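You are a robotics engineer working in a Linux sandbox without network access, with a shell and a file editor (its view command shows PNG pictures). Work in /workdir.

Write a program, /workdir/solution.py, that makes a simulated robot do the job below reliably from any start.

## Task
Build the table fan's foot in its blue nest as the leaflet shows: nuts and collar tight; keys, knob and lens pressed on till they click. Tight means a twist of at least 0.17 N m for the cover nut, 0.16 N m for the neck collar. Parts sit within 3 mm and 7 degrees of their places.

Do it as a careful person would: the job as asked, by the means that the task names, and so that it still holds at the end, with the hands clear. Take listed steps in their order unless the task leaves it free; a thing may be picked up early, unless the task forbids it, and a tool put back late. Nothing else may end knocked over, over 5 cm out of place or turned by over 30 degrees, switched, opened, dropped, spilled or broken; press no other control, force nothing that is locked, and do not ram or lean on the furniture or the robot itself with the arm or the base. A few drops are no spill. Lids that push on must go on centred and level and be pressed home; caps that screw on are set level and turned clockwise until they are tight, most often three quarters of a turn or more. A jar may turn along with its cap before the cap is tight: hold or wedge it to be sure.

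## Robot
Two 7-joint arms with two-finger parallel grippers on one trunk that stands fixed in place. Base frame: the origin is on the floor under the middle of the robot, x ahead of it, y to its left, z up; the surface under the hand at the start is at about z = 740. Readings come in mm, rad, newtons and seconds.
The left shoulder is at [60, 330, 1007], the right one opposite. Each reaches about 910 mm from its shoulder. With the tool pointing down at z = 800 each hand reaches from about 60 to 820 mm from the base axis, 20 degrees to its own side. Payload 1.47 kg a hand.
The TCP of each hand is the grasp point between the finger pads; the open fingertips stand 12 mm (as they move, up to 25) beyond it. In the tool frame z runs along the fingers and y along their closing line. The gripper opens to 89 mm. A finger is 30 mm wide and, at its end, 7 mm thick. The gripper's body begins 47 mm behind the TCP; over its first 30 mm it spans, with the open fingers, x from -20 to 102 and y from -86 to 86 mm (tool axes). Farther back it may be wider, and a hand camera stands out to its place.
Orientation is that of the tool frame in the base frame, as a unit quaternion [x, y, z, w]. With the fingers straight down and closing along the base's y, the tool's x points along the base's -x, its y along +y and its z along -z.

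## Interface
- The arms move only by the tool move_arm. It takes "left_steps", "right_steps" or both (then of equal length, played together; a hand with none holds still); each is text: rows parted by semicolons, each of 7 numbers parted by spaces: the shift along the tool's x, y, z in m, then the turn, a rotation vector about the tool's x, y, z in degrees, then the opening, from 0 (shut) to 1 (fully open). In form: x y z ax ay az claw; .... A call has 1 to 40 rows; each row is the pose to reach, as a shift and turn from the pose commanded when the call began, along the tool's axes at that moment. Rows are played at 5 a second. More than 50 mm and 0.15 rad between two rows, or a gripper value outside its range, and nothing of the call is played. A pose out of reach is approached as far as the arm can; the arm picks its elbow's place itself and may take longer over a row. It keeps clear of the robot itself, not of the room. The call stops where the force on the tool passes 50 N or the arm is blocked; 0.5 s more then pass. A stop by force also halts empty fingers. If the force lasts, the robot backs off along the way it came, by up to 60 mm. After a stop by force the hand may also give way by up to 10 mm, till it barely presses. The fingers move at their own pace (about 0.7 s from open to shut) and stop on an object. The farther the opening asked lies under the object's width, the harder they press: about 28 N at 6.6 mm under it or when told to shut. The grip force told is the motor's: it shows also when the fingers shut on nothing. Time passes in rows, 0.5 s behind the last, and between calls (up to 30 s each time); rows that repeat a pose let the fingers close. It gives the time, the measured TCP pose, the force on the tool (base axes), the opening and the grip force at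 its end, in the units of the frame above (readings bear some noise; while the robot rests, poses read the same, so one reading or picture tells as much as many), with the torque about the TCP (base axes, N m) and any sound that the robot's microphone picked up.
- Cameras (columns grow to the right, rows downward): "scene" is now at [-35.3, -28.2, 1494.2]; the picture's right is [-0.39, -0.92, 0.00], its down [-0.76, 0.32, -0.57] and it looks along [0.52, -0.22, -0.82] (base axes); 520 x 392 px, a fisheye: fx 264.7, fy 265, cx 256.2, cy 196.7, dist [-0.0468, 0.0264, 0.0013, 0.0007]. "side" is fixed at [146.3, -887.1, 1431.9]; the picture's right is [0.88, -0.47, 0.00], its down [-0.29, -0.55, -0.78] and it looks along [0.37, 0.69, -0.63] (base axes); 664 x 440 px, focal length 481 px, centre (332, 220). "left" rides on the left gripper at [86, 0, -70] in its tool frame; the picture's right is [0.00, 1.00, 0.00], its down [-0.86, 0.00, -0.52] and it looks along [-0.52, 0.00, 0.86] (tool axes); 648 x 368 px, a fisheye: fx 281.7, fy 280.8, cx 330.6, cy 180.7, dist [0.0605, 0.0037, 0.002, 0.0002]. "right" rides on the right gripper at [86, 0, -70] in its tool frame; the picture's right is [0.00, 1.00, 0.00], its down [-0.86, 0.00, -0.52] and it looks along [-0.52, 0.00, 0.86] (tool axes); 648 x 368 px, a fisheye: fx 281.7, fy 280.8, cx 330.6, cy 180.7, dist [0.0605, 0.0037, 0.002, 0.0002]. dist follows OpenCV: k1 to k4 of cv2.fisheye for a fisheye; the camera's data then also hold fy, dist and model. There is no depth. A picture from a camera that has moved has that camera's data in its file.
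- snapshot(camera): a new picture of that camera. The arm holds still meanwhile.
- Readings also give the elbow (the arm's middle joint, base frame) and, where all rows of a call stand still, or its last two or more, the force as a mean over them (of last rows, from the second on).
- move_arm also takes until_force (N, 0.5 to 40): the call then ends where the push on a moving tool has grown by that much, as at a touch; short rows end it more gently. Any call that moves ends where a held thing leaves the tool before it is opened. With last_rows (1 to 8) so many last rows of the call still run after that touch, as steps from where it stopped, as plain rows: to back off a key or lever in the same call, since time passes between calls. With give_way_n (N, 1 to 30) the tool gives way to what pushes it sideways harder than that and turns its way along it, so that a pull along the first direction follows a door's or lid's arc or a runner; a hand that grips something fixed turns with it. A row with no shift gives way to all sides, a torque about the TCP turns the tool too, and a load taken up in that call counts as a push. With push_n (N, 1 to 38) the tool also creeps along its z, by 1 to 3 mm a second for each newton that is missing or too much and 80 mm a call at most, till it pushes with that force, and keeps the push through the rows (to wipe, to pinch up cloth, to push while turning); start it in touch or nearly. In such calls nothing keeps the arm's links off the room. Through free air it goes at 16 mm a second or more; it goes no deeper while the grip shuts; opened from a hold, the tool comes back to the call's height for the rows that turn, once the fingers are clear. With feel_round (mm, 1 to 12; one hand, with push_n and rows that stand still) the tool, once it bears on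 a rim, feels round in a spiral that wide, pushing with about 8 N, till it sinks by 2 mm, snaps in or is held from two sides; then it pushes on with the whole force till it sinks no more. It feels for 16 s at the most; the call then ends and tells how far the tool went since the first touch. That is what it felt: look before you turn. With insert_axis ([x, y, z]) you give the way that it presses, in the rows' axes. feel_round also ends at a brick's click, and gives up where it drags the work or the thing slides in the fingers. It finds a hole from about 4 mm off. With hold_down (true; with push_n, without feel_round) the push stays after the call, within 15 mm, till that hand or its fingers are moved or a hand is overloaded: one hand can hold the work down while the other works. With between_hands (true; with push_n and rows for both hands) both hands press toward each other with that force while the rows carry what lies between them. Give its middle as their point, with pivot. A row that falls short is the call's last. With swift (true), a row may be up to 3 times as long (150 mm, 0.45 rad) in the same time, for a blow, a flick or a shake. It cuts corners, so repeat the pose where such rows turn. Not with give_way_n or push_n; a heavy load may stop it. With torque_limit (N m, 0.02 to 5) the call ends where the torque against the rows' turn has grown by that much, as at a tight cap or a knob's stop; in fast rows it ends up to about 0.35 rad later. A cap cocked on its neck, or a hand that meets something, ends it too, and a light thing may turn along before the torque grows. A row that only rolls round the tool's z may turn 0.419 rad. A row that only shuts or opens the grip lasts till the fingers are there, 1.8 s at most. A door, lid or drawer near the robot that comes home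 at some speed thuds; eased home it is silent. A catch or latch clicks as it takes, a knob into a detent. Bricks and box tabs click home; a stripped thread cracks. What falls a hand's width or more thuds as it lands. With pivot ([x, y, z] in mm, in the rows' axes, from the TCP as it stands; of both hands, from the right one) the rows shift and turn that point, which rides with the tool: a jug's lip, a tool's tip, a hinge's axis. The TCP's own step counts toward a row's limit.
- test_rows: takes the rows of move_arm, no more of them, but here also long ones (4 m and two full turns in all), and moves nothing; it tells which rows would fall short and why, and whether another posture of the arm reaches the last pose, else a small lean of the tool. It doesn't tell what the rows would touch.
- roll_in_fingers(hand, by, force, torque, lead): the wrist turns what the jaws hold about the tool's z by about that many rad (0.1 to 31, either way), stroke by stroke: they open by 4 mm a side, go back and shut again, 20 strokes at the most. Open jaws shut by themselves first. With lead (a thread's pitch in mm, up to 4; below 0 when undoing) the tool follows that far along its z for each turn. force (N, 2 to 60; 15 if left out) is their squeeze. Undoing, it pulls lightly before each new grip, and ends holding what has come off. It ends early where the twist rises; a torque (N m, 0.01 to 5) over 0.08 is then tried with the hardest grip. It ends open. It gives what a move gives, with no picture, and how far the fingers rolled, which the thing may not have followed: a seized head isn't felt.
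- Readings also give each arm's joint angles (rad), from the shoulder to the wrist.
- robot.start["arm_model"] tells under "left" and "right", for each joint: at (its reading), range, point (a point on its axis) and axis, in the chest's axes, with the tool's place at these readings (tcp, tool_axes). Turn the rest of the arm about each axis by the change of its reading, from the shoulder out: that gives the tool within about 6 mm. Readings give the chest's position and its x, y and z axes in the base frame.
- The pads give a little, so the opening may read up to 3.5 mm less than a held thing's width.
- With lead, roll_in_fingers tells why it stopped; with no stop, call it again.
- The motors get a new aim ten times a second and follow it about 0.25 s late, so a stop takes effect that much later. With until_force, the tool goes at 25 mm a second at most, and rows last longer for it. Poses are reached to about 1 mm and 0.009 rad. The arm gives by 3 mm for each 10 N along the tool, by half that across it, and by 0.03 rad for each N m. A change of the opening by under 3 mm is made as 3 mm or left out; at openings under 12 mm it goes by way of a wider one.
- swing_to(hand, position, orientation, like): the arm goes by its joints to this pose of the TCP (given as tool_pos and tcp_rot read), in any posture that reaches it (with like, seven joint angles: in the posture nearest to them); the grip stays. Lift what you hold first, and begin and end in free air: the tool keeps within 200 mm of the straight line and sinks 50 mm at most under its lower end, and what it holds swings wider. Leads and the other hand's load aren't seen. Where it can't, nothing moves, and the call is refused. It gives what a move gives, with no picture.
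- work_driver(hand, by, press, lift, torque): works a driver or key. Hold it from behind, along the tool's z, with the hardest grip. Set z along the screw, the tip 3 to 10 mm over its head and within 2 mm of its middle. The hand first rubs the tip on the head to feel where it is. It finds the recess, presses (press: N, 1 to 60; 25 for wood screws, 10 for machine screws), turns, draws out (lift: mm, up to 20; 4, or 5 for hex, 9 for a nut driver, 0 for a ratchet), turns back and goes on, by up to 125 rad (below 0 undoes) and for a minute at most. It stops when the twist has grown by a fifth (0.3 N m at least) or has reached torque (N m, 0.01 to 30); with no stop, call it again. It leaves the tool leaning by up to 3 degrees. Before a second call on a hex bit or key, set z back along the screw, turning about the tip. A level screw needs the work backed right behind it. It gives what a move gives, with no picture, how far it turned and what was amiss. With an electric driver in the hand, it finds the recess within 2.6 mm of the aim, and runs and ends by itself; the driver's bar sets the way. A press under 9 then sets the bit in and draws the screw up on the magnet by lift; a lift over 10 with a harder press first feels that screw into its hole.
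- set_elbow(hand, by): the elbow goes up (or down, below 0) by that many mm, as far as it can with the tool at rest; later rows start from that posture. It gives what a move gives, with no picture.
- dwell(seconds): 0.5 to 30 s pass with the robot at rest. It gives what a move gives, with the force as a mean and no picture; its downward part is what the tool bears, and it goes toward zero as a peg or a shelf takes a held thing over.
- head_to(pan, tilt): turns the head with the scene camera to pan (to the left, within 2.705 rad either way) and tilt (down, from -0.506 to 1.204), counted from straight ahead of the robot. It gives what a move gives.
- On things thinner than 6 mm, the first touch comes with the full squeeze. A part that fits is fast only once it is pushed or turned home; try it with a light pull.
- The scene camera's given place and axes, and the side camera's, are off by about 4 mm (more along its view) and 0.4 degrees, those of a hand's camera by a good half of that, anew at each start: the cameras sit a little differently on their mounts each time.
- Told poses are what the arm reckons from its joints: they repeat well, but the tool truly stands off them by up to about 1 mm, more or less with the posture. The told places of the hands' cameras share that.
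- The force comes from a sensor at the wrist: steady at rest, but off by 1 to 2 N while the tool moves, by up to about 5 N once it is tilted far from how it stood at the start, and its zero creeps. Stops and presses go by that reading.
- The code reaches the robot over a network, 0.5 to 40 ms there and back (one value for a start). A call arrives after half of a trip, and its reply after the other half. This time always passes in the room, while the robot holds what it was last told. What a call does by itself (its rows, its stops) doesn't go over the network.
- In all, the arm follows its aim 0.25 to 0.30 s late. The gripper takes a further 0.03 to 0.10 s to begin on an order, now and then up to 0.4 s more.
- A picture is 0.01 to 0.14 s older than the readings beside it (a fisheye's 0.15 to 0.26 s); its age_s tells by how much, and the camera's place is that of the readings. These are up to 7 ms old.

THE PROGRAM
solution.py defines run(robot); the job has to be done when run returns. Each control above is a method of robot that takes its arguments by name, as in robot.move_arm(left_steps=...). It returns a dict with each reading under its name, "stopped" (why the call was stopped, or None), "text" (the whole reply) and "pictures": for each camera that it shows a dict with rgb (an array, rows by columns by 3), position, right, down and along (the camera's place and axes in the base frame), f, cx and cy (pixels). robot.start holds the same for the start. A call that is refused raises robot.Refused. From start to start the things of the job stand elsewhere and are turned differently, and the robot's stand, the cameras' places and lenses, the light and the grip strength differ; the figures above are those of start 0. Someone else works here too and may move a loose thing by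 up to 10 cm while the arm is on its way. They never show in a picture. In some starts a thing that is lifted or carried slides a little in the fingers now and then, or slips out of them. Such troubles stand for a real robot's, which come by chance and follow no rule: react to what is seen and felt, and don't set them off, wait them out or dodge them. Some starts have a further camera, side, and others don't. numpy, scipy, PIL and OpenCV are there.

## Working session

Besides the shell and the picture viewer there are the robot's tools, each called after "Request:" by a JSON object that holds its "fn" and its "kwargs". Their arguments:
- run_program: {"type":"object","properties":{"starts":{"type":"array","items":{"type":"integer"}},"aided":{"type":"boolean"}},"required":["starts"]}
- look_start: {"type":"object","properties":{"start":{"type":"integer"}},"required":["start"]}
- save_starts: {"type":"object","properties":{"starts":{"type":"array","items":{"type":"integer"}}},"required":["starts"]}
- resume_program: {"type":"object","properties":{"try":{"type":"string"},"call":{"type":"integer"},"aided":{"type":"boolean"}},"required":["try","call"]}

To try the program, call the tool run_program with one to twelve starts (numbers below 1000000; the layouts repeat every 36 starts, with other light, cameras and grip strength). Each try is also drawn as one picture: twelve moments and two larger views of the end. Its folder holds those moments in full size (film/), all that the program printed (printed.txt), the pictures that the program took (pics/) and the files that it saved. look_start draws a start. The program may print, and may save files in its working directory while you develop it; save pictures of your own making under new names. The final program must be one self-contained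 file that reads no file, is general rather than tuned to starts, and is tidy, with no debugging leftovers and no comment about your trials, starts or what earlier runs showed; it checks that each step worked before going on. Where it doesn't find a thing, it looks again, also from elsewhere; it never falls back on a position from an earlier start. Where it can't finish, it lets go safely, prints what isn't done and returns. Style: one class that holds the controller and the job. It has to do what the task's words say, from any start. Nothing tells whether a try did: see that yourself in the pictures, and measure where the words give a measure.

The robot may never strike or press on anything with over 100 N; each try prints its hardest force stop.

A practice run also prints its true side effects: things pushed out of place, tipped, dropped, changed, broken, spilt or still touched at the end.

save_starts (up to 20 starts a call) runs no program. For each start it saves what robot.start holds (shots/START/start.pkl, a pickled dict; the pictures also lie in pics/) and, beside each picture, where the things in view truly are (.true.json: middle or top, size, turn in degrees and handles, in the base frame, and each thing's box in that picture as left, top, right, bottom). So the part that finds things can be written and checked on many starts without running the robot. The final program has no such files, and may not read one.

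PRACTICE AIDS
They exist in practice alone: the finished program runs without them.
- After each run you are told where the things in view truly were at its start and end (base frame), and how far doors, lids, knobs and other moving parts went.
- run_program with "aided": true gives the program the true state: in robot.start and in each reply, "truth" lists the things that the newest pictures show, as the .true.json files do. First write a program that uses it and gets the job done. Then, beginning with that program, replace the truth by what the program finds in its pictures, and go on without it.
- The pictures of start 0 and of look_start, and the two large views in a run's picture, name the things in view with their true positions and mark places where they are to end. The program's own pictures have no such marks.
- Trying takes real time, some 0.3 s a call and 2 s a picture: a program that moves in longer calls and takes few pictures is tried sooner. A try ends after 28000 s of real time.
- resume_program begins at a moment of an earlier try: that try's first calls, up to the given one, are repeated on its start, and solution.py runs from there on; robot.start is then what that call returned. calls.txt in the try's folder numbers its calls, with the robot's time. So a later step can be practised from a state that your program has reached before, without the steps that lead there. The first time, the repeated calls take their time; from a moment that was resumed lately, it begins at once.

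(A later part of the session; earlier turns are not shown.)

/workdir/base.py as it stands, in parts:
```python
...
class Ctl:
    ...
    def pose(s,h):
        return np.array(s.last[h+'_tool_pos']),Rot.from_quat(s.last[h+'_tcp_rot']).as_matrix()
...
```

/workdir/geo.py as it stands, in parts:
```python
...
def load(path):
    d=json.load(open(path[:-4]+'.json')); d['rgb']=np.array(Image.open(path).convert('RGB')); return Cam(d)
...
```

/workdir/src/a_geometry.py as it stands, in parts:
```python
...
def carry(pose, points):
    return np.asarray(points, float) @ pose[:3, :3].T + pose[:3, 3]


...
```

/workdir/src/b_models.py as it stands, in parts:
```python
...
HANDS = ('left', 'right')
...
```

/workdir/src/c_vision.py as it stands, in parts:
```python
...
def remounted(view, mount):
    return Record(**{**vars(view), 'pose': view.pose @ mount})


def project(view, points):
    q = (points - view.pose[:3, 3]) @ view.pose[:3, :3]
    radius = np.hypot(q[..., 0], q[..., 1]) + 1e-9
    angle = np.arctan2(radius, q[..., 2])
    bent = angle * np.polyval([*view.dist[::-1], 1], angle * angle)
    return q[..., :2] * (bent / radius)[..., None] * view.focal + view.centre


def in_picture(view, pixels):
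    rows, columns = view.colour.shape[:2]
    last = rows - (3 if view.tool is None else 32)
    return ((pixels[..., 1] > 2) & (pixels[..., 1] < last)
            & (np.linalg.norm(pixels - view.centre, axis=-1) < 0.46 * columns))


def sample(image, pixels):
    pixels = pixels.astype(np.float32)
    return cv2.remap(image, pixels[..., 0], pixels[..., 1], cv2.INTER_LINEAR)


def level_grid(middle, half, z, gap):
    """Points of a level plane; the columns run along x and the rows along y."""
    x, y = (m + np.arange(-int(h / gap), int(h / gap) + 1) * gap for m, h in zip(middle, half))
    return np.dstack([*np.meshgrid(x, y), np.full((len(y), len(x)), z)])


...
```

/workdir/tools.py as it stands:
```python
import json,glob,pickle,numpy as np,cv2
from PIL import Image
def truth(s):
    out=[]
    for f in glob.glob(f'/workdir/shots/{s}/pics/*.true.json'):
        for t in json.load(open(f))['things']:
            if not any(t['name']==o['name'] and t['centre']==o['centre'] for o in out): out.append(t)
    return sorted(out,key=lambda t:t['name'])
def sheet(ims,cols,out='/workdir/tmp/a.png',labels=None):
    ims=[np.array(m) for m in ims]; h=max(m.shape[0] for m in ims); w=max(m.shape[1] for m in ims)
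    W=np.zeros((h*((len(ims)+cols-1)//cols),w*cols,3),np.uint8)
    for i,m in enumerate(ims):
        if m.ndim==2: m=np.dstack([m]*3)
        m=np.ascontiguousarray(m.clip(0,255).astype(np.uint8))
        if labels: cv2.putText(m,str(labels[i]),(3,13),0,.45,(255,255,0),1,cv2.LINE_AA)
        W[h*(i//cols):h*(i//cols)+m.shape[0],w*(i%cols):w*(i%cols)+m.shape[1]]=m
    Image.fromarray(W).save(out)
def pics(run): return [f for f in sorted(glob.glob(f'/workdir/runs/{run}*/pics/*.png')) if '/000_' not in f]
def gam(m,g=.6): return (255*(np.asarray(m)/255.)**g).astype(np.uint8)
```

View /workdir/tmp/a.png

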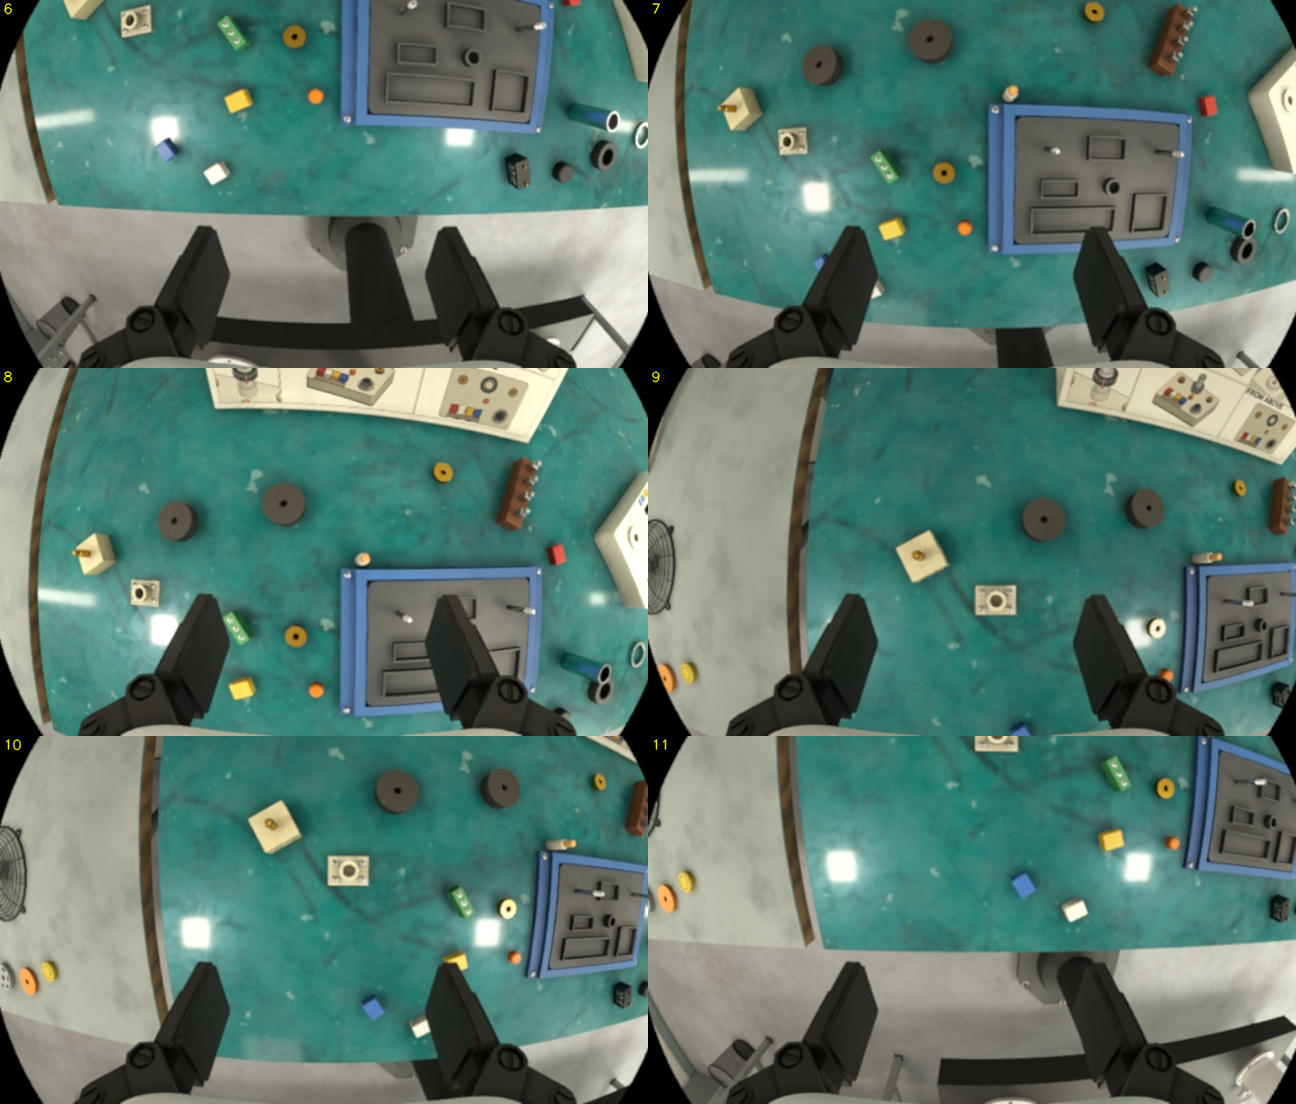

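View /workdir/tmp/b.png

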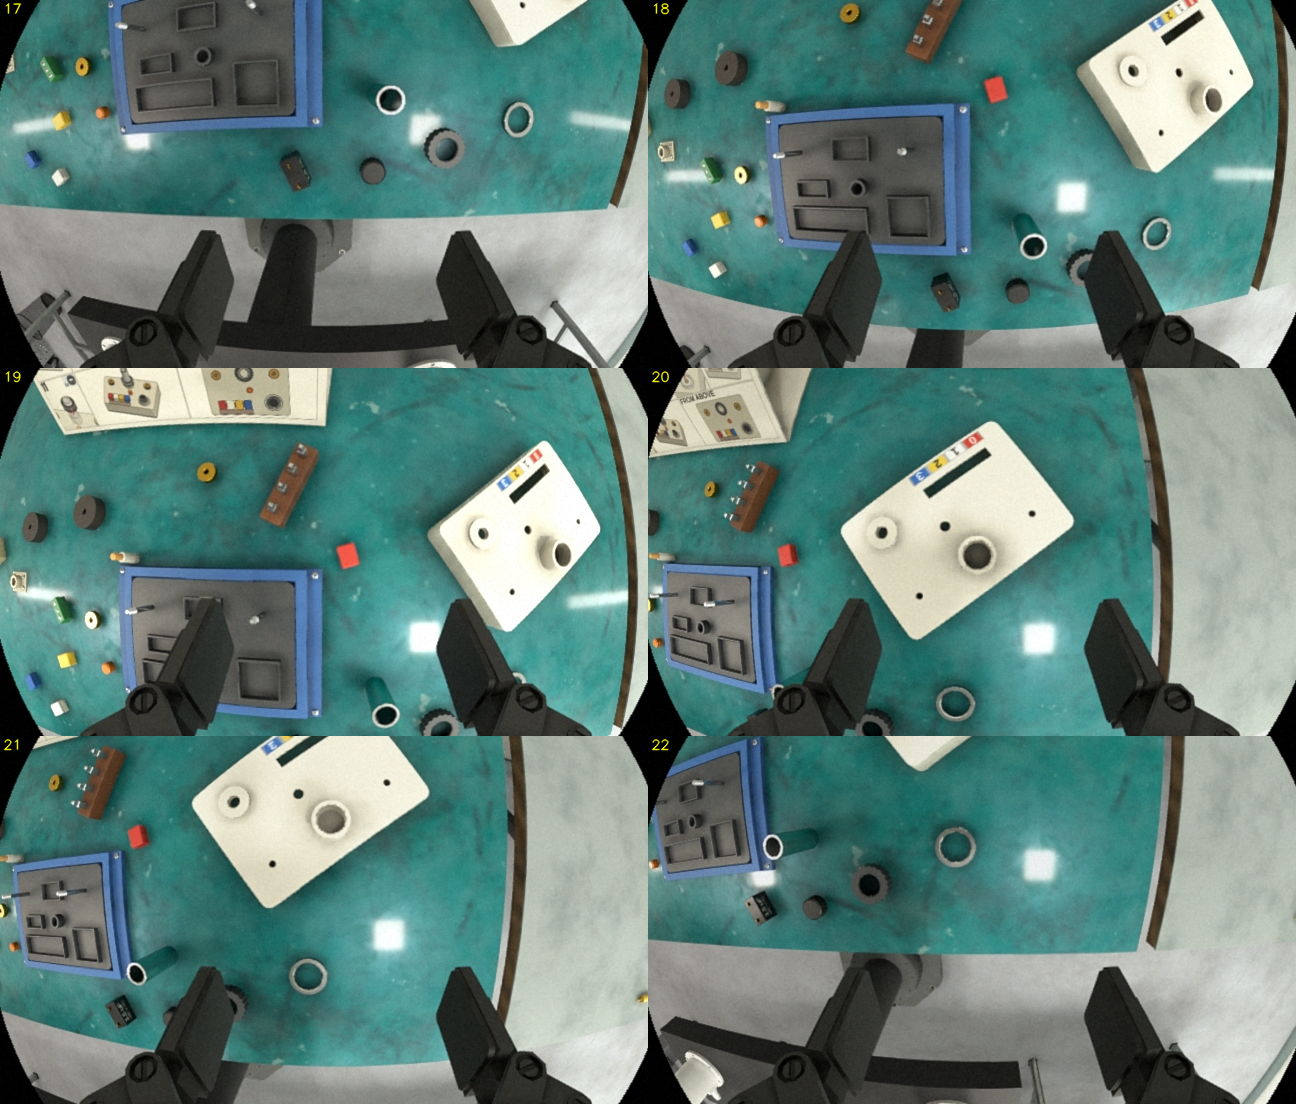

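Request:
{"fn": "run_program", "kwargs": {"starts": [1,2,3,4,5,6,7,8,9,10,11,12]}}

```text
start 1: the program ran to its end; ended at 87 s after 59 calls; force stops 0; side effects: none; picture: runs/009_start1/film.png
truly, at the start (base frame, mm): iron weight middle [442.0, 119.0, 750.0], turned 48.0 degrees; iron weight middle [797.0, 294.0, 750.0], turned -178.0 degrees; run capacitor middle [673.0, 160.0, 756.0], turned -29.0 degrees; terminal block middle [615.0, 173.0, 749.0], turned -54.0 degrees; speed switch middle [550.0, 440.0, 764.0], turned -124.0 degrees; clockwork timer middle [784.0, 99.0, 766.0], turned 169.0 degrees; pilot lamp middle [500.0, 225.0, 763.0], turned 123.0 degrees; top cover middle [741.0, -337.0, 770.0], turned 151.0 degrees; trim ring middle [504.0, -306.0, 744.0], turned 109.0 degrees; neck tube middle [515.0, -438.0, 775.0], turned 85.0 degrees; cover nut middle [810.0, 394.0, 746.0], turned 57.0 degrees; cover nut middle [731.0, 30.0, 746.0], turned -46.0 degrees; piano key middle [570.0, 272.0, 747.0], turned 167.0 degrees; piano key middle [532.0, 336.0, 747.0], turned -26.0 degrees; piano key middle [475.0, 22.0, 747.0], turned 6.0 degrees; piano key middle [444.0, -220.0, 747.0], turned 100.0 degrees
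truly, at the end (base frame, mm): iron weight middle [442.0, 119.0, 750.0], turned 48.0 degrees; iron weight middle [797.0, 294.0, 750.0], turned -178.0 degrees; run capacitor middle [673.0, 160.0, 756.0], turned -29.0 degrees; terminal block middle [615.0, 173.0, 749.0], turned -54.0 degrees; speed switch middle [550.0, 440.0, 764.0], turned -124.0 degrees; clockwork timer middle [784.0, 99.0, 766.0], turned 169.0 degrees; pilot lamp middle [500.0, 225.0, 763.0], turned 123.0 degrees; top cover middle [741.0, -337.0, 770.0], turned 151.0 degrees; trim ring middle [504.0, -306.0, 744.0], turned 109.0 degrees; neck tube middle [515.0, -438.0, 775.0], turned 85.0 degrees; cover nut middle [810.0, 394.0, 746.0], turned 57.0 degrees; cover nut middle [731.0, 30.0, 746.0], turned -46.0 degrees; piano key middle [570.0, 272.0, 747.0], turned 167.0 degrees; piano key middle [532.0, 336.0, 747.0], turned -26.0 degrees; piano key middle [475.0, 22.0, 747.0], turned 6.0 degrees; piano key middle [444.0, -220.0, 747.0], turned 100.0 degrees
[582.    4.5 740.    0.    0.  -90. ]
left [585.26   0.37 740.11   0.     0.   -89.74] 0.54 [585.35   0.26 740.34   0.     0.   -89.93] 0.69 [ 2.    2.04  0.04  0.03 -0.08 -0.12]
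right [586.33  -0.69 742.42  -0.    -0.   -90.13] 0.51 [586.2   -0.7  741.94  -0.    -0.   -90.1 ] 0.63 [-0.17  2.08  4.05  0.27  0.07 -0.16]
real 106 cpu 1

start 2: the program ran to its end; ended at 88 s after 59 calls; force stops 0; side effects: none; picture: runs/009_start2/film.png
truly, at the start (base frame, mm): iron weight middle [390.0, 356.0, 750.0], turned 91.0 degrees; iron weight middle [617.0, 187.0, 750.0], turned 177.0 degrees; run capacitor middle [531.0, 427.0, 756.0], turned -162.0 degrees; terminal block middle [352.0, -100.0, 749.0], turned -36.0 degrees; speed switch middle [440.0, 278.0, 764.0], turned -167.0 degrees; clockwork timer middle [687.0, 314.0, 766.0], turned 9.0 degrees; pilot lamp middle [410.0, 197.0, 763.0], turned 90.0 degrees; top cover middle [587.0, -358.0, 770.0], turned 85.0 degrees; trim ring middle [426.0, -442.0, 744.0], turned -62.0 degrees; neck tube middle [425.0, -259.0, 775.0], turned 177.0 degrees; cover nut middle [466.0, 185.0, 746.0], turned -22.0 degrees; cover nut middle [587.0, 496.0, 746.0], turned -45.0 degrees; piano key middle [356.0, -48.0, 747.0], turned 35.0 degrees; piano key middle [559.0, 183.0, 747.0], turned -108.0 degrees; piano key middle [461.0, -304.0, 747.0], turned -98.0 degrees; piano key middle [489.0, 229.0, 747.0], turned -87.0 degrees
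truly, at the end (base frame, mm): iron weight middle [390.0, 356.0, 750.0], turned 91.0 degrees; iron weight middle [617.0, 187.0, 750.0], turned 177.0 degrees; run capacitor middle [531.0, 427.0, 756.0], turned -162.0 degrees; terminal block middle [352.0, -100.0, 749.0], turned -36.0 degrees; speed switch middle [440.0, 278.0, 764.0], turned -167.0 degrees; clockwork timer middle [687.0, 314.0, 766.0], turned 9.0 degrees; pilot lamp middle [410.0, 197.0, 763.0], turned 90.0 degrees; top cover middle [587.0, -358.0, 770.0], turned 85.0 degrees; trim ring middle [426.0, -442.0, 744.0], turned -62.0 degrees; neck tube middle [425.0, -259.0, 775.0], turned 177.0 degrees; cover nut middle [466.0, 185.0, 746.0], turned -22.0 degrees; cover nut middle [587.0, 496.0, 746.0], turned -45.0 degrees; piano key middle [356.0, -48.0, 747.0], turned 35.0 degrees; piano key middle [559.0, 183.0, 747.0], turned -108.0 degrees; piano key middle [461.0, -304.0, 747.0], turned -98.0 degrees; piano key middle [489.0, 229.0, 747.0], turned -87.0 degrees
[483.    4.5 740.    0.    0.  -90. ]
left [485.12  -0.34 740.97   0.     0.   -89.77] 0.55 [485.22  -0.2  739.94   0.     0.   -89.94] 0.72 [-0.49  0.4   1.68  0.05  0.03  0.09]
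right [484.94  -1.32 738.64   0.     0.   -89.8 ] 0.51 [485.11  -0.85 739.54   0.     0.   -89.88] 0.7 [-0.21  1.11 -2.59  0.37 -0.    0.17]
real 109 cpu 1

start 3: the program ran to its end; ended at 87 s after 59 calls; force stops 0; side effects: none; picture: runs/009_start3/film.png
truly, at the start (base frame, mm): iron weight middle [614.0, 145.0, 750.0], turned 85.0 degrees; iron weight middle [455.0, 293.0, 750.0], turned 174.0 degrees; run capacitor middle [442.0, 146.0, 756.0], turned 92.0 degrees; terminal block middle [396.0, 218.0, 749.0], turned -151.0 degrees; speed switch middle [517.0, 139.0, 764.0], turned -38.0 degrees; clockwork timer middle [563.0, 379.0, 766.0], turned -119.0 degrees; pilot lamp middle [669.0, 175.0, 763.0], turned -95.0 degrees; top cover middle [608.0, -268.0, 770.0], turned -171.0 degrees; trim ring middle [533.0, -420.0, 744.0], turned 86.0 degrees; neck tube middle [402.0, -483.0, 775.0], turned -174.0 degrees; cover nut middle [364.0, 172.0, 746.0], turned 179.0 degrees; cover nut middle [515.0, 231.0, 746.0], turned 122.0 degrees; piano key middle [322.0, 56.0, 747.0], turned -57.0 degrees; piano key middle [681.0, 140.0, 747.0], turned 96.0 degrees; piano key middle [631.0, -150.0, 747.0], turned 86.0 degrees; piano key middle [393.0, -270.0, 747.0], turned -151.0 degrees
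truly, at the end (base frame, mm): iron weight middle [614.0, 145.0, 750.0], turned 85.0 degrees; iron weight middle [455.0, 293.0, 750.0], turned 174.0 degrees; run capacitor middle [442.0, 146.0, 756.0], turned 92.0 degrees; terminal block middle [396.0, 218.0, 749.0], turned -151.0 degrees; speed switch middle [517.0, 139.0, 764.0], turned -38.0 degrees; clockwork timer middle [563.0, 379.0, 766.0], turned -119.0 degrees; pilot lamp middle [669.0, 175.0, 763.0], turned -95.0 degrees; top cover middle [608.0, -268.0, 770.0], turned -171.0 degrees; trim ring middle [533.0, -420.0, 744.0], turned 86.0 degrees; neck tube middle [402.0, -483.0, 775.0], turned -174.0 degrees; cover nut middle [364.0, 172.0, 746.0], turned 179.0 degrees; cover nut middle [515.0, 231.0, 746.0], turned 122.0 degrees; piano key middle [322.0, 56.0, 747.0], turned -57.0 degrees; piano key middle [681.0, 140.0, 747.0], turned 96.0 degrees; piano key middle [631.0, -150.0, 747.0], turned 86.0 degrees; piano key middle [393.0, -270.0, 747.0], turned -151.0 degrees
[486.75 -51.   740.     0.     0.   -90.  ]
left [484.57 -50.34 740.72   0.     0.   -89.89] 0.58 [484.66 -50.2  739.94   0.     0.   -89.79] 0.66 [-0.73  2.93  2.68  0.07  0.28 -0.33]
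right [484.91 -50.65 739.13  -0.    -0.   -90.11] 0.57 [485.18 -50.32 740.04  -0.    -0.   -90.02] 0.68 [ 0.01  3.21 -0.89  0.17 -0.    0.11]
real 104 cpu 1

start 4: the program ran to its end; ended at 86 s after 59 calls; force stops 0; side effects: none; picture: runs/009_start4/film.png
truly, at the start (base frame, mm): iron weight middle [626.0, 309.0, 750.0], turned -18.0 degrees; iron weight middle [670.0, 238.0, 750.0], turned -95.0 degrees; run capacitor middle [421.0, 510.0, 756.0], turned 7.0 degrees; terminal block middle [751.0, 104.0, 749.0], turned -6.0 degrees; speed switch middle [666.0, 465.0, 764.0], turned -155.0 degrees; clockwork timer middle [387.0, 330.0, 766.0], turned 126.0 degrees; pilot lamp middle [671.0, 371.0, 763.0], turned -138.0 degrees; top cover middle [645.0, -222.0, 770.0], turned 44.0 degrees; trim ring middle [449.0, -360.0, 744.0], turned -126.0 degrees; neck tube middle [461.0, -119.0, 775.0], turned 170.0 degrees; cover nut middle [694.0, 118.0, 746.0], turned 164.0 degrees; cover nut middle [471.0, 324.0, 746.0], turned -99.0 degrees; piano key middle [537.0, 304.0, 747.0], turned 154.0 degrees; piano key middle [471.0, 263.0, 747.0], turned 39.0 degrees; piano key middle [414.0, -7.0, 747.0], turned -21.0 degrees; piano key middle [655.0, 27.0, 747.0], turned 165.0 degrees
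truly, at the end (base frame, mm): iron weight middle [626.0, 309.0, 750.0], turned -18.0 degrees; iron weight middle [670.0, 238.0, 750.0], turned -95.0 degrees; run capacitor middle [421.0, 510.0, 756.0], turned 7.0 degrees; terminal block middle [751.0, 104.0, 749.0], turned -6.0 degrees; speed switch middle [666.0, 465.0, 764.0], turned -155.0 degrees; clockwork timer middle [387.0, 330.0, 766.0], turned 126.0 degrees; pilot lamp middle [671.0, 371.0, 763.0], turned -138.0 degrees; top cover middle [645.0, -222.0, 770.0], turned 44.0 degrees; trim ring middle [449.0, -360.0, 744.0], turned -126.0 degrees; neck tube middle [461.0, -119.0, 775.0], turned 170.0 degrees; cover nut middle [694.0, 118.0, 746.0], turned 164.0 degrees; cover nut middle [471.0, 324.0, 746.0], turned -99.0 degrees; piano key middle [537.0, 304.0, 747.0], turned 154.0 degrees; piano key middle [471.0, 263.0, 747.0], turned 39.0 degrees; piano key middle [414.0, -7.0, 747.0], turned -21.0 degrees; piano key middle [655.0, 27.0, 747.0], turned 165.0 degrees
[533.25  60.75 740.     0.     0.   -90.  ]
left [535.17  49.18 740.4    0.     0.   -89.9 ] 0.56 [535.13  49.3  740.24  -0.    -0.   -90.05] 0.7 [ 2.6   1.42  1.    0.19 -0.22  0.12]
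right [535.34  48.9  742.04  -0.    -0.   -90.26] 0.52 [535.43  49.14 739.74  -0.    -0.   -90.15] 0.68 [-2.08 -0.84  3.94  0.19  0.09  0.21]
real 110 cpu 1

start 5: the program ran to its end; ended at 85 s after 59 calls; force stops 0; side effects: none; picture: runs/009_start5/film.png
truly, at the start (base frame, mm): iron weight middle [391.0, 160.0, 750.0], turned 49.0 degrees; iron weight middle [704.0, 289.0, 750.0], turned 157.0 degrees; run capacitor middle [407.0, 339.0, 756.0], turned -58.0 degrees; terminal block middle [741.0, 116.0, 749.0], turned -162.0 degrees; speed switch middle [685.0, 366.0, 764.0], turned 179.0 degrees; clockwork timer middle [579.0, 332.0, 766.0], turned 8.0 degrees; pilot lamp middle [394.0, 412.0, 763.0], turned 177.0 degrees; top cover middle [595.0, -254.0, 770.0], turned -81.0 degrees; trim ring middle [711.0, -54.0, 744.0], turned 48.0 degrees; neck tube middle [791.0, -138.0, 775.0], turned 83.0 degrees; cover nut middle [396.0, 70.0, 746.0], turned 94.0 degrees; cover nut middle [434.0, 417.0, 746.0], turned -70.0 degrees; piano key middle [685.0, 48.0, 747.0], turned 33.0 degrees; piano key middle [476.0, 343.0, 747.0], turned -168.0 degrees; piano key middle [524.0, 339.0, 747.0], turned 135.0 degrees; piano key middle [389.0, 5.0, 747.0], turned 19.0 degrees
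truly, at the end (base frame, mm): iron weight middle [391.0, 160.0, 750.0], turned 49.0 degrees; iron weight middle [704.0, 289.0, 750.0], turned 157.0 degrees; run capacitor middle [407.0, 339.0, 756.0], turned -58.0 degrees; terminal block middle [741.0, 116.0, 749.0], turned -162.0 degrees; speed switch middle [685.0, 366.0, 764.0], turned 179.0 degrees; clockwork timer middle [579.0, 332.0, 766.0], turned 8.0 degrees; pilot lamp middle [394.0, 412.0, 763.0], turned 177.0 degrees; top cover middle [595.0, -254.0, 770.0], turned -81.0 degrees; trim ring middle [711.0, -54.0, 744.0], turned 48.0 degrees; neck tube middle [791.0, -138.0, 775.0], turned 83.0 degrees; cover nut middle [396.0, 70.0, 746.0], turned 94.0 degrees; cover nut middle [434.0, 417.0, 746.0], turned -70.0 degrees; piano key middle [685.0, 48.0, 747.0], turned 33.0 degrees; piano key middle [476.0, 343.0, 747.0], turned -168.0 degrees; piano key middle [524.0, 339.0, 747.0], turned 135.0 degrees; piano key middle [389.0, 5.0, 747.0], turned 19.0 degrees
[529.5   51.75 740.     0.     0.   -90.  ]
left [535.13  49.95 739.1    0.     0.   -89.79] 0.57 [535.35  50.03 740.14   0.     0.   -89.99] 0.69 [ 0.61  1.55 -2.1  -0.04 -0.08  0.06]
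right [535.05  49.34 738.37  -0.    -0.   -90.01] 0.55 [535.25  49.77 740.24  -0.    -0.   -90.11] 0.68 [-1.05 -1.   -5.51 -0.08 -0.06  0.11]
real 109 cpu 1

start 6: the program ran to its end; ended at 89 s after 59 calls; force stops 0; side effects: none; picture: runs/009_start6/film.png
truly, at the start (base frame, mm): iron weight middle [624.0, 24.0, 750.0], turned 141.0 degrees; iron weight middle [667.0, 154.0, 750.0], turned 111.0 degrees; run capacitor middle [387.0, -185.0, 756.0], turned -59.0 degrees; terminal block middle [691.0, -135.0, 749.0], turned 133.0 degrees; speed switch middle [600.0, 287.0, 764.0], turned -86.0 degrees; clockwork timer middle [341.0, 330.0, 766.0], turned -75.0 degrees; pilot lamp middle [577.0, 107.0, 763.0], turned 95.0 degrees; top cover middle [573.0, -357.0, 770.0], turned 78.0 degrees; trim ring middle [359.0, -331.0, 744.0], turned 158.0 degrees; neck tube middle [318.0, -238.0, 775.0], turned -56.0 degrees; cover nut middle [523.0, 166.0, 746.0], turned 82.0 degrees; cover nut middle [426.0, 212.0, 746.0], turned 80.0 degrees; piano key middle [399.0, 261.0, 747.0], turned 71.0 degrees; piano key middle [395.0, 128.0, 747.0], turned 170.0 degrees; piano key middle [650.0, -59.0, 747.0], turned 101.0 degrees; piano key middle [337.0, -128.0, 747.0], turned -68.0 degrees
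truly, at the end (base frame, mm): iron weight middle [624.0, 24.0, 750.0], turned 141.0 degrees; iron weight middle [667.0, 154.0, 750.0], turned 111.0 degrees; run capacitor middle [387.0, -185.0, 756.0], turned -59.0 degrees; terminal block middle [691.0, -135.0, 749.0], turned 133.0 degrees; speed switch middle [600.0, 287.0, 764.0], turned -86.0 degrees; clockwork timer middle [341.0, 330.0, 766.0], turned -75.0 degrees; pilot lamp middle [577.0, 107.0, 763.0], turned 95.0 degrees; top cover middle [573.0, -357.0, 770.0], turned 78.0 degrees; trim ring middle [359.0, -331.0, 744.0], turned 158.0 degrees; neck tube middle [318.0, -238.0, 775.0], turned -56.0 degrees; cover nut middle [523.0, 166.0, 746.0], turned 82.0 degrees; cover nut middle [426.0, 212.0, 746.0], turned 80.0 degrees; piano key middle [399.0, 261.0, 747.0], turned 71.0 degrees; piano key middle [395.0, 128.0, 747.0], turned 170.0 degrees; piano key middle [650.0, -59.0, 747.0], turned 101.0 degrees; piano key middle [337.0, -128.0, 747.0], turned -68.0 degrees
[477.87199402 -40.58015442 740.          -0.          -0.         -90.85509491]
left [485.25 -49.76 739.66   0.     0.   -89.93] 0.59 [485.41 -49.79 740.14   0.     0.   -89.89] 0.63 [ 3.45  1.03 -0.97 -0.15  0.02 -0.34]
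right [484.81 -50.1  740.61   0.     0.   -89.92] 0.57 [484.77 -49.98 740.24   0.     0.   -89.99] 0.69 [-2.08 -0.6   0.12 -0.13 -0.14 -0.28]
real 101 cpu 1

start 7: the program ran to its end; ended at 86 s after 59 calls; force stops 0; side effects: none; picture: runs/009_start7/film.png
truly, at the start (base frame, mm): iron weight middle [468.0, -136.0, 750.0], turned -105.0 degrees; iron weight middle [465.0, 276.0, 750.0], turned -49.0 degrees; run capacitor middle [717.0, 103.0, 756.0], turned 116.0 degrees; terminal block middle [768.0, 21.0, 749.0], turned 107.0 degrees; speed switch middle [542.0, 146.0, 764.0], turned 0.0 degrees; clockwork timer middle [706.0, 315.0, 766.0], turned 141.0 degrees; pilot lamp middle [619.0, 181.0, 763.0], turned -44.0 degrees; top cover middle [708.0, -400.0, 770.0], turned 92.0 degrees; trim ring middle [590.0, -448.0, 744.0], turned -161.0 degrees; neck tube middle [500.0, -415.0, 775.0], turned -106.0 degrees; cover nut middle [560.0, -301.0, 746.0], turned -51.0 degrees; cover nut middle [545.0, 254.0, 746.0], turned -72.0 degrees; piano key middle [622.0, 92.0, 747.0], turned 48.0 degrees; piano key middle [421.0, 10.0, 747.0], turned 45.0 degrees; piano key middle [705.0, -169.0, 747.0], turned -87.0 degrees; piano key middle [425.0, 213.0, 747.0], turned 80.0 degrees
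truly, at the end (base frame, mm): iron weight middle [468.0, -136.0, 750.0], turned -105.0 degrees; iron weight middle [465.0, 276.0, 750.0], turned -49.0 degrees; run capacitor middle [717.0, 103.0, 756.0], turned 116.0 degrees; terminal block middle [768.0, 21.0, 749.0], turned 107.0 degrees; speed switch middle [542.0, 146.0, 764.0], turned 0.0 degrees; clockwork timer middle [706.0, 315.0, 766.0], turned 141.0 degrees; pilot lamp middle [619.0, 181.0, 763.0], turned -44.0 degrees; top cover middle [708.0, -400.0, 770.0], turned 92.0 degrees; trim ring middle [590.0, -448.0, 744.0], turned -161.0 degrees; neck tube middle [500.0, -415.0, 775.0], turned -106.0 degrees; cover nut middle [560.0, -301.0, 746.0], turned -51.0 degrees; cover nut middle [545.0, 254.0, 746.0], turned -72.0 degrees; piano key middle [622.0, 92.0, 747.0], turned 48.0 degrees; piano key middle [421.0, 10.0, 747.0], turned 45.0 degrees; piano key middle [705.0, -169.0, 747.0], turned -87.0 degrees; piano key middle [425.0, 213.0, 747.0], turned 80.0 degrees
[589.5        -96.75004578 740.           0.           0.         -90.        ]
left [585.17 -99.35 740.63   0.     0.   -89.92] 0.55 [585.22 -99.31 740.84   0.     0.   -89.89] 0.71 [ 2.36  0.82  0.11 -0.    0.02  0.06]
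right [ 584.45 -100.34  739.61   -0.     -0.    -90.28] 0.56 [ 584.45 -100.22  739.64   -0.     -0.    -90.18] 0.7 [-0.87  2.43  0.8   0.01  0.15 -0.06]
real 112 cpu 1

start 8: the program ran to its end; ended at 89 s after 59 calls; force stops 0; side effects: none; picture: runs/009_start8/film.png
truly, at the start (base frame, mm): iron weight middle [696.0, 83.0, 750.0], turned -106.0 degrees; iron weight middle [670.0, 508.0, 750.0], turned 25.0 degrees; run capacitor middle [635.0, 332.0, 756.0], turned 173.0 degrees; terminal block middle [683.0, 237.0, 749.0], turned -58.0 degrees; speed switch middle [549.0, 297.0, 764.0], turned -110.0 degrees; clockwork timer middle [415.0, 292.0, 766.0], turned -165.0 degrees; pilot lamp middle [607.0, 408.0, 763.0], turned -35.0 degrees; top cover middle [649.0, -222.0, 770.0], turned -93.0 degrees; trim ring middle [354.0, 15.0, 744.0], turned -10.0 degrees; neck tube middle [372.0, -219.0, 775.0], turned 163.0 degrees; cover nut middle [514.0, 389.0, 746.0], turned 156.0 degrees; cover nut middle [373.0, 96.0, 746.0], turned -164.0 degrees; piano key middle [661.0, 180.0, 747.0], turned -112.0 degrees; piano key middle [459.0, 424.0, 747.0], turned 133.0 degrees; piano key middle [389.0, 151.0, 747.0], turned -135.0 degrees; piano key middle [432.0, -119.0, 747.0], turned -109.0 degrees
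truly, at the end (base frame, mm): iron weight middle [696.0, 83.0, 750.0], turned -106.0 degrees; iron weight middle [670.0, 508.0, 750.0], turned 25.0 degrees; run capacitor middle [635.0, 332.0, 756.0], turned 173.0 degrees; terminal block middle [683.0, 237.0, 749.0], turned -58.0 degrees; speed switch middle [549.0, 297.0, 764.0], turned -110.0 degrees; clockwork timer middle [415.0, 292.0, 766.0], turned -165.0 degrees; pilot lamp middle [607.0, 408.0, 763.0], turned -35.0 degrees; top cover middle [649.0, -222.0, 770.0], turned -93.0 degrees; trim ring middle [354.0, 15.0, 744.0], turned -10.0 degrees; neck tube middle [372.0, -219.0, 775.0], turned 163.0 degrees; cover nut middle [514.0, 389.0, 746.0], turned 156.0 degrees; cover nut middle [373.0, 96.0, 746.0], turned -164.0 degrees; piano key middle [661.0, 180.0, 747.0], turned -112.0 degrees; piano key middle [459.0, 424.0, 747.0], turned 133.0 degrees; piano key middle [389.0, 151.0, 747.0], turned -135.0 degrees; piano key middle [432.0, -119.0, 747.0], turned -109.0 degrees
[530.25  98.25 740.     0.     0.   -90.  ]
left [533.78  99.32 741.59   0.     0.   -89.48] 0.52 [534.16  99.43 739.24   0.     0.   -89.92] 0.7 [-1.04  0.53  3.3  -0.12  0.26  0.18]
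right [534.62  99.11 739.22  -0.    -0.   -90.04] 0.53 [534.87  99.51 739.54   0.     0.   -89.92] 0.65 [-0.96  2.05 -0.21 -0.09  0.2   0.09]
real 112 cpu 1

start 9: the program ran to its end; ended at 89 s after 59 calls; force stops 0; side effects: none; picture: runs/009_start9/film.png
truly, at the start (base frame, mm): iron weight middle [692.0, 18.0, 750.0], turned -85.0 degrees; iron weight middle [659.0, 159.0, 750.0], turned -48.0 degrees; run capacitor middle [718.0, 388.0, 756.0], turned -122.0 degrees; terminal block middle [713.0, 83.0, 749.0], turned 53.0 degrees; speed switch middle [627.0, 265.0, 764.0], turned 2.0 degrees; clockwork timer middle [528.0, 548.0, 766.0], turned -20.0 degrees; pilot lamp middle [717.0, 498.0, 763.0], turned 154.0 degrees; top cover middle [690.0, -238.0, 770.0], turned -16.0 degrees; trim ring middle [435.0, -335.0, 744.0], turned 35.0 degrees; neck tube middle [518.0, -112.0, 775.0], turned -164.0 degrees; cover nut middle [482.0, 292.0, 746.0], turned 51.0 degrees; cover nut middle [382.0, 346.0, 746.0], turned 99.0 degrees; piano key middle [537.0, 252.0, 747.0], turned 165.0 degrees; piano key middle [547.0, 307.0, 747.0], turned 38.0 degrees; piano key middle [419.0, -66.0, 747.0], turned -107.0 degrees; piano key middle [651.0, -76.0, 747.0], turned -88.0 degrees
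truly, at the end (base frame, mm): iron weight middle [692.0, 18.0, 750.0], turned -85.0 degrees; iron weight middle [659.0, 159.0, 750.0], turned -48.0 degrees; run capacitor middle [718.0, 388.0, 756.0], turned -122.0 degrees; terminal block middle [713.0, 83.0, 749.0], turned 53.0 degrees; speed switch middle [627.0, 265.0, 764.0], turned 2.0 degrees; clockwork timer middle [528.0, 548.0, 766.0], turned -20.0 degrees; pilot lamp middle [717.0, 498.0, 763.0], turned 154.0 degrees; top cover middle [690.0, -238.0, 770.0], turned -16.0 degrees; trim ring middle [435.0, -335.0, 744.0], turned 35.0 degrees; neck tube middle [518.0, -112.0, 775.0], turned -164.0 degrees; cover nut middle [482.0, 292.0, 746.0], turned 51.0 degrees; cover nut middle [382.0, 346.0, 746.0], turned 99.0 degrees; piano key middle [537.0, 252.0, 747.0], turned 165.0 degrees; piano key middle [547.0, 307.0, 747.0], turned 38.0 degrees; piano key middle [419.0, -66.0, 747.0], turned -107.0 degrees; piano key middle [651.0, -76.0, 747.0], turned -88.0 degrees
[531.  48. 740.   0.   0. -90.]
left [534.8   49.99 740.92   0.     0.   -89.82] 0.57 [535.01  49.93 739.94   0.     0.   -89.89] 0.7 [ 1.08 -2.58 -0.36  0.01  0.07 -0.1 ]
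right [534.39  49.6  740.13  -0.    -0.   -90.41] 0.52 [534.65  49.87 740.04  -0.    -0.   -90.02] 0.71 [3.51 2.28 1.67 0.04 0.11 0.07]
real 104 cpu 1

start 10: the program ran to its end; ended at 87 s after 59 calls; force stops 0; side effects: none; picture: runs/009_start10/film.png
truly, at the start (base frame, mm): iron weight middle [702.0, 324.0, 750.0], turned -110.0 degrees; iron weight middle [635.0, 238.0, 750.0], turned 63.0 degrees; run capacitor middle [423.0, 409.0, 756.0], turned 170.0 degrees; terminal block middle [688.0, 171.0, 749.0], turned 26.0 degrees; speed switch middle [521.0, 259.0, 764.0], turned -96.0 degrees; clockwork timer middle [486.0, 349.0, 766.0], turned 168.0 degrees; pilot lamp middle [415.0, 275.0, 763.0], turned -165.0 degrees; top cover middle [739.0, -305.0, 770.0], turned 26.0 degrees; trim ring middle [534.0, -325.0, 744.0], turned 163.0 degrees; neck tube middle [714.0, -99.0, 775.0], turned -37.0 degrees; cover nut middle [408.0, -60.0, 746.0], turned 129.0 degrees; cover nut middle [387.0, 53.0, 746.0], turned 28.0 degrees; piano key middle [449.0, -247.0, 747.0], turned -164.0 degrees; piano key middle [403.0, 143.0, 747.0], turned -84.0 degrees; piano key middle [635.0, -166.0, 747.0], turned -162.0 degrees; piano key middle [536.0, -211.0, 747.0], turned -113.0 degrees
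truly, at the end (base frame, mm): iron weight middle [702.0, 324.0, 750.0], turned -110.0 degrees; iron weight middle [635.0, 238.0, 750.0], turned 63.0 degrees; run capacitor middle [423.0, 409.0, 756.0], turned 170.0 degrees; terminal block middle [688.0, 171.0, 749.0], turned 26.0 degrees; speed switch middle [521.0, 259.0, 764.0], turned -96.0 degrees; clockwork timer middle [486.0, 349.0, 766.0], turned 168.0 degrees; pilot lamp middle [415.0, 275.0, 763.0], turned -165.0 degrees; top cover middle [739.0, -305.0, 770.0], turned 26.0 degrees; trim ring middle [534.0, -325.0, 744.0], turned 163.0 degrees; neck tube middle [714.0, -99.0, 775.0], turned -37.0 degrees; cover nut middle [408.0, -60.0, 746.0], turned 129.0 degrees; cover nut middle [387.0, 53.0, 746.0], turned 28.0 degrees; piano key middle [449.0, -247.0, 747.0], turned -164.0 degrees; piano key middle [403.0, 143.0, 747.0], turned -84.0 degrees; piano key middle [635.0, -166.0, 747.0], turned -162.0 degrees; piano key middle [536.0, -211.0, 747.0], turned -113.0 degrees
[531.75  54.   740.     0.     0.   -90.  ]
left [535.2   50.13 740.43   0.     0.   -89.85] 0.61 [535.31  50.11 740.04   0.     0.   -89.91] 0.65 [ 1.91 -0.88 -0.4   0.12  0.17 -0.29]
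right [535.65  49.   740.51  -0.    -0.   -90.02] 0.56 [535.68  49.2  740.24  -0.    -0.   -90.04] 0.67 [0.9  0.86 0.73 0.2  0.01 0.14]
real 108 cpu 1

start 11: the program ran to its end; ended at 86 s after 59 calls; force stops 0; side effects: none; picture: runs/009_start11/film.png
truly, at the start (base frame, mm): iron weight middle [528.0, 258.0, 750.0], turned -95.0 degrees; iron weight middle [650.0, -45.0, 750.0], turned 130.0 degrees; run capacitor middle [410.0, 319.0, 756.0], turned 146.0 degrees; terminal block middle [729.0, -49.0, 749.0], turned 69.0 degrees; speed switch middle [417.0, 135.0, 764.0], turned 78.0 degrees; clockwork timer middle [516.0, 165.0, 766.0], turned -122.0 degrees; pilot lamp middle [605.0, 166.0, 763.0], turned 38.0 degrees; top cover middle [686.0, -392.0, 770.0], turned -91.0 degrees; trim ring middle [525.0, -285.0, 744.0], turned 167.0 degrees; neck tube middle [698.0, -242.0, 775.0], turned -1.0 degrees; cover nut middle [405.0, -130.0, 746.0], turned 175.0 degrees; cover nut middle [584.0, 373.0, 746.0], turned 74.0 degrees; piano key middle [568.0, 102.0, 747.0], turned 158.0 degrees; piano key middle [711.0, 160.0, 747.0], turned 139.0 degrees; piano key middle [640.0, -121.0, 747.0], turned 153.0 degrees; piano key middle [384.0, -253.0, 747.0], turned -38.0 degrees
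truly, at the end (base frame, mm): iron weight middle [528.0, 258.0, 750.0], turned -95.0 degrees; iron weight middle [650.0, -45.0, 750.0], turned 130.0 degrees; run capacitor middle [410.0, 319.0, 756.0], turned 146.0 degrees; terminal block middle [729.0, -49.0, 749.0], turned 69.0 degrees; speed switch middle [417.0, 135.0, 764.0], turned 78.0 degrees; clockwork timer middle [516.0, 165.0, 766.0], turned -122.0 degrees; pilot lamp middle [605.0, 166.0, 763.0], turned 38.0 degrees; top cover middle [686.0, -392.0, 770.0], turned -91.0 degrees; trim ring middle [525.0, -285.0, 744.0], turned 167.0 degrees; neck tube middle [698.0, -242.0, 775.0], turned -1.0 degrees; cover nut middle [405.0, -130.0, 746.0], turned 175.0 degrees; cover nut middle [584.0, 373.0, 746.0], turned 74.0 degrees; piano key middle [568.0, 102.0, 747.0], turned 158.0 degrees; piano key middle [711.0, 160.0, 747.0], turned 139.0 degrees; piano key middle [640.0, -121.0, 747.0], turned 153.0 degrees; piano key middle [384.0, -253.0, 747.0], turned -38.0 degrees
[535.5  -92.25 740.     0.     0.   -90.  ]
left [ 534.78 -100.03  740.64    0.      0.    -89.92] 0.56 [ 534.88 -100.04  740.24    0.      0.    -89.85] 0.7 [ 2.88 -2.77 -0.59  0.07  0.22 -0.25]
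right [ 534.47 -100.33  740.66    0.      0.    -89.97] 0.56 [ 534.42 -100.1   739.84    0.      0.    -89.9 ] 0.69 [ 1.36  0.74  1.47 -0.1   0.03 -0.07]
real 111 cpu 1

start 12: the program ran to its end; ended at 87 s after 59 calls; force stops 0; side effects: none; picture: runs/009_start12/film.png
truly, at the start (base frame, mm): iron weight middle [402.0, 342.0, 750.0], turned -114.0 degrees; iron weight middle [747.0, 361.0, 750.0], turned 11.0 degrees; run capacitor middle [525.0, 325.0, 756.0], turned 135.0 degrees; terminal block middle [408.0, 440.0, 749.0], turned 118.0 degrees; speed switch middle [755.0, 44.0, 764.0], turned -81.0 degrees; clockwork timer middle [728.0, 139.0, 766.0], turned 167.0 degrees; pilot lamp middle [435.0, 283.0, 763.0], turned 72.0 degrees; top cover middle [670.0, -238.0, 770.0], turned -90.0 degrees; trim ring middle [420.0, -331.0, 744.0], turned 93.0 degrees; neck tube middle [554.0, -242.0, 775.0], turned -16.0 degrees; cover nut middle [705.0, 279.0, 746.0], turned 54.0 degrees; cover nut middle [503.0, 479.0, 746.0], turned 151.0 degrees; piano key middle [649.0, -69.0, 747.0], turned 138.0 degrees; piano key middle [505.0, -119.0, 747.0], turned 34.0 degrees; piano key middle [389.0, 66.0, 747.0], turned -41.0 degrees; piano key middle [451.0, -145.0, 747.0], turned -124.0 degrees
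truly, at the end (base frame, mm): iron weight middle [402.0, 342.0, 750.0], turned -114.0 degrees; iron weight middle [747.0, 361.0, 750.0], turned 11.0 degrees; run capacitor middle [525.0, 325.0, 756.0], turned 135.0 degrees; terminal block middle [408.0, 440.0, 749.0], turned 118.0 degrees; speed switch middle [755.0, 44.0, 764.0], turned -81.0 degrees; clockwork timer middle [728.0, 139.0, 766.0], turned 167.0 degrees; pilot lamp middle [435.0, 283.0, 763.0], turned 72.0 degrees; top cover middle [670.0, -238.0, 770.0], turned -90.0 degrees; trim ring middle [420.0, -331.0, 744.0], turned 93.0 degrees; neck tube middle [554.0, -242.0, 775.0], turned -16.0 degrees; cover nut middle [705.0, 279.0, 746.0], turned 54.0 degrees; cover nut middle [503.0, 479.0, 746.0], turned 151.0 degrees; piano key middle [649.0, -69.0, 747.0], turned 138.0 degrees; piano key middle [505.0, -119.0, 747.0], turned 34.0 degrees; piano key middle [389.0, 66.0, 747.0], turned -41.0 degrees; piano key middle [451.0, -145.0, 747.0], turned -124.0 degrees
[537.   49.5 740.    0.    0.  -90. ]
left [535.79  49.87 738.39   0.     0.   -89.75] 0.56 [535.83  49.89 740.14   0.     0.   -89.89] 0.72 [-1.26  2.83 -3.36 -0.07  0.41 -0.1 ]
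right [534.27  49.59 741.37  -0.    -0.   -90.34] 0.51 [534.69  49.92 739.54   0.     0.   -89.98] 0.7 [ 1.25 -0.12  3.16  0.17  0.17  0.15]
real 103 cpu 1
```

```bash
cd /workdir && cat >> tools.py <<'EOF'
def views_of(folder):
    import lib
    D=pickle.load(open(f'{folder}/log.pkl','rb'))
    P=[f for f in sorted(glob.glob(f'{folder}/pics/*.png'),key=lambda f:int(f.split('/')[-1].split('_')[0])) if '/000_' not in f and ('left' in f or 'right' in f)]
    out=[]
    for f,m in zip(P,D['log']):
        rgb=np.array(Image.open(f).convert('RGB'))
        v=lib.Record(**m,rgb=rgb,file=f,colour=cv2.GaussianBlur(rgb.astype(np.float32),(0,0),0.7))
        if 'calibrate' in m['where']: v=lib.remounted(v,D['mount'][m['hand']])
        out.append(v)
    return out,D
SURVEYS={int(f.split('start')[-1]):f for f in glob.glob('/workdir/runs/00[89]_start*')}
EOF
cat > t1.py <<'EOF'
from tools import *; from lib import *
np.set_printoptions(suppress=True,linewidth=220,precision=2)
for s,f in sorted(SURVEYS.items()):
    V,D=views_of(f)
    for hand in HANDS:
        nest=D['nest'][hand]; line=[]; pl=[]; bl=[]
        for v in V:
            if v.hand!=hand: continue
            g=level_grid(nest[:2,3]+[50,0],(200,520),740,8); p=project(v,g); ok=in_picture(v,p)&(np.linalg.norm(g-v.pose[:3,3],axis=2)<430)
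            c=sample(v.colour,p)[ok]; c=c[(c[:,1]>1.5*c[:,0])&(c[:,1]>0.85*c[:,2])]
            line.append(np.median(c,0))
            if 'calibrate' in v.where:
                p=project(v,carry(nest,[[[x,y,16] for x in(-85,-40,40,85) for y in (12,60)]])); pl.append(np.median(sample(v.colour,p)[0],0))
        line=np.array(line); pl=np.median(pl,0)
        print(s,hand[0],'plate',pl.round(),'table',np.median(line,0).round(),'G',line[:,1].round().astype(int))
EOF
python3 t1.py
```

```text
1 l plate [69. 74. 79.] table [ 45. 103. 108.] G [106 110 103 114 108 103 104  89  96 103  98]
1 r plate [69. 75. 75.] table [ 49. 114. 114.] G [111 114 112 111 101 120 118 107 120 122 121]
2 l plate [73. 80. 85.] table [ 37.  99. 101.] G [102  89  97 120 110  99 103  95 101  97  96]
2 r plate [49. 51. 53.] table [38. 93. 94.] G [ 82 103 102  91  83 117  90  99 100  93  92]
3 l plate [74. 76. 77.] table [ 45. 102. 103.] G [ 99 120 111  99  99 112 100 107  98 102 111]
3 r plate [60. 62. 62.] table [ 44. 103. 104.] G [ 94 117 100  90  92 114 111  99 113 109 103]
4 l plate [84. 85. 87.] table [ 49. 115. 115.] G [106 118  99 115 116 115 102 104 115 105 127]
4 r plate [62. 64. 66.] table [ 46. 103. 106.] G [ 88 106 102  93  99 132 103 104 115 124 102]
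5 l plate [73. 79. 81.] table [39. 98. 99.] G [100  94  99 125 118  98  94  95  98  98 110]
5 r plate [57. 61. 62.] table [ 42. 101. 103.] G [ 91 101 101  89  95 124 107  97 112 114 103]
6 l plate [81. 83. 82.] table [ 52. 121. 119.] G [103 122 119 124 107 119 121 121 125 120 129]
6 r plate [65. 67. 68.] table [ 46. 110. 110.] G [ 92 113  95  88  98 116 110 112 115 123 103]
7 l plate [90. 89. 91.] table [ 56. 126. 128.] G [128 136 135 123 119 141 126 121 120 128 126]
7 r plate [69. 71. 74.] table [ 48. 104. 108.] G [ 95  96 104  95  97 108 113  98 119 107 109]
8 l plate [67. 75. 81.] table [ 44. 103. 111.] G [103 101 103 100 113 124  95 103 115 104 132]
8 r plate [58. 61. 63.] table [ 43. 101. 105.] G [ 95 107 113  90  91 119 101 100 115 106  99]
9 l plate [73. 76. 75.] table [ 46. 105. 103.] G [103 115 107 102 103 117 103  89 105 117 111]
9 r plate [57. 61. 62.] table [ 44. 105. 107.] G [100 109 105  90  89 108 109  99 120 108  98]
10 l plate [ 99. 101. 101.] table [ 58. 134. 133.] G [124 133 134 138 140 149 136 130 125 134 125]
10 r plate [77. 80. 79.] table [ 55. 126. 127.] G [114 128 126 119 113 151 143 125 129 120 129]
11 l plate [79. 87. 97.] table [ 50. 117. 127.] G [103 124 110 117 115 123 116 117 136 115 120]
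11 r plate [71. 79. 87.] table [ 48. 119. 131.] G [103 134 111 102 114 129 119 112 119 119 124]
12 l plate [82. 80. 80.] table [ 49. 111. 110.] G [107 113 100 115 107  99 109 114 111 117 115]
12 r plate [57. 61. 66.] table [ 40.  99. 107.] G [ 88  96  94  93  89 109 111  99 117 104 100]
14 l plate [77. 83. 92.] table [ 50. 118. 129.] G [102 116 122 114 118 118 122 101 113 125 122]
14 r plate [73. 80. 87.] table [ 51. 120. 131.] G [120 119 114 111 114 138 126 125 127 130 111]
35 l plate [86. 86. 79.] table [ 55. 121. 110.] G [110 130 117 129 115 130 113 125 112 121 126]
35 r plate [78. 78. 75.] table [ 52. 114. 109.] G [113 114 113 107 105 121 116 124 118 118 109]
```

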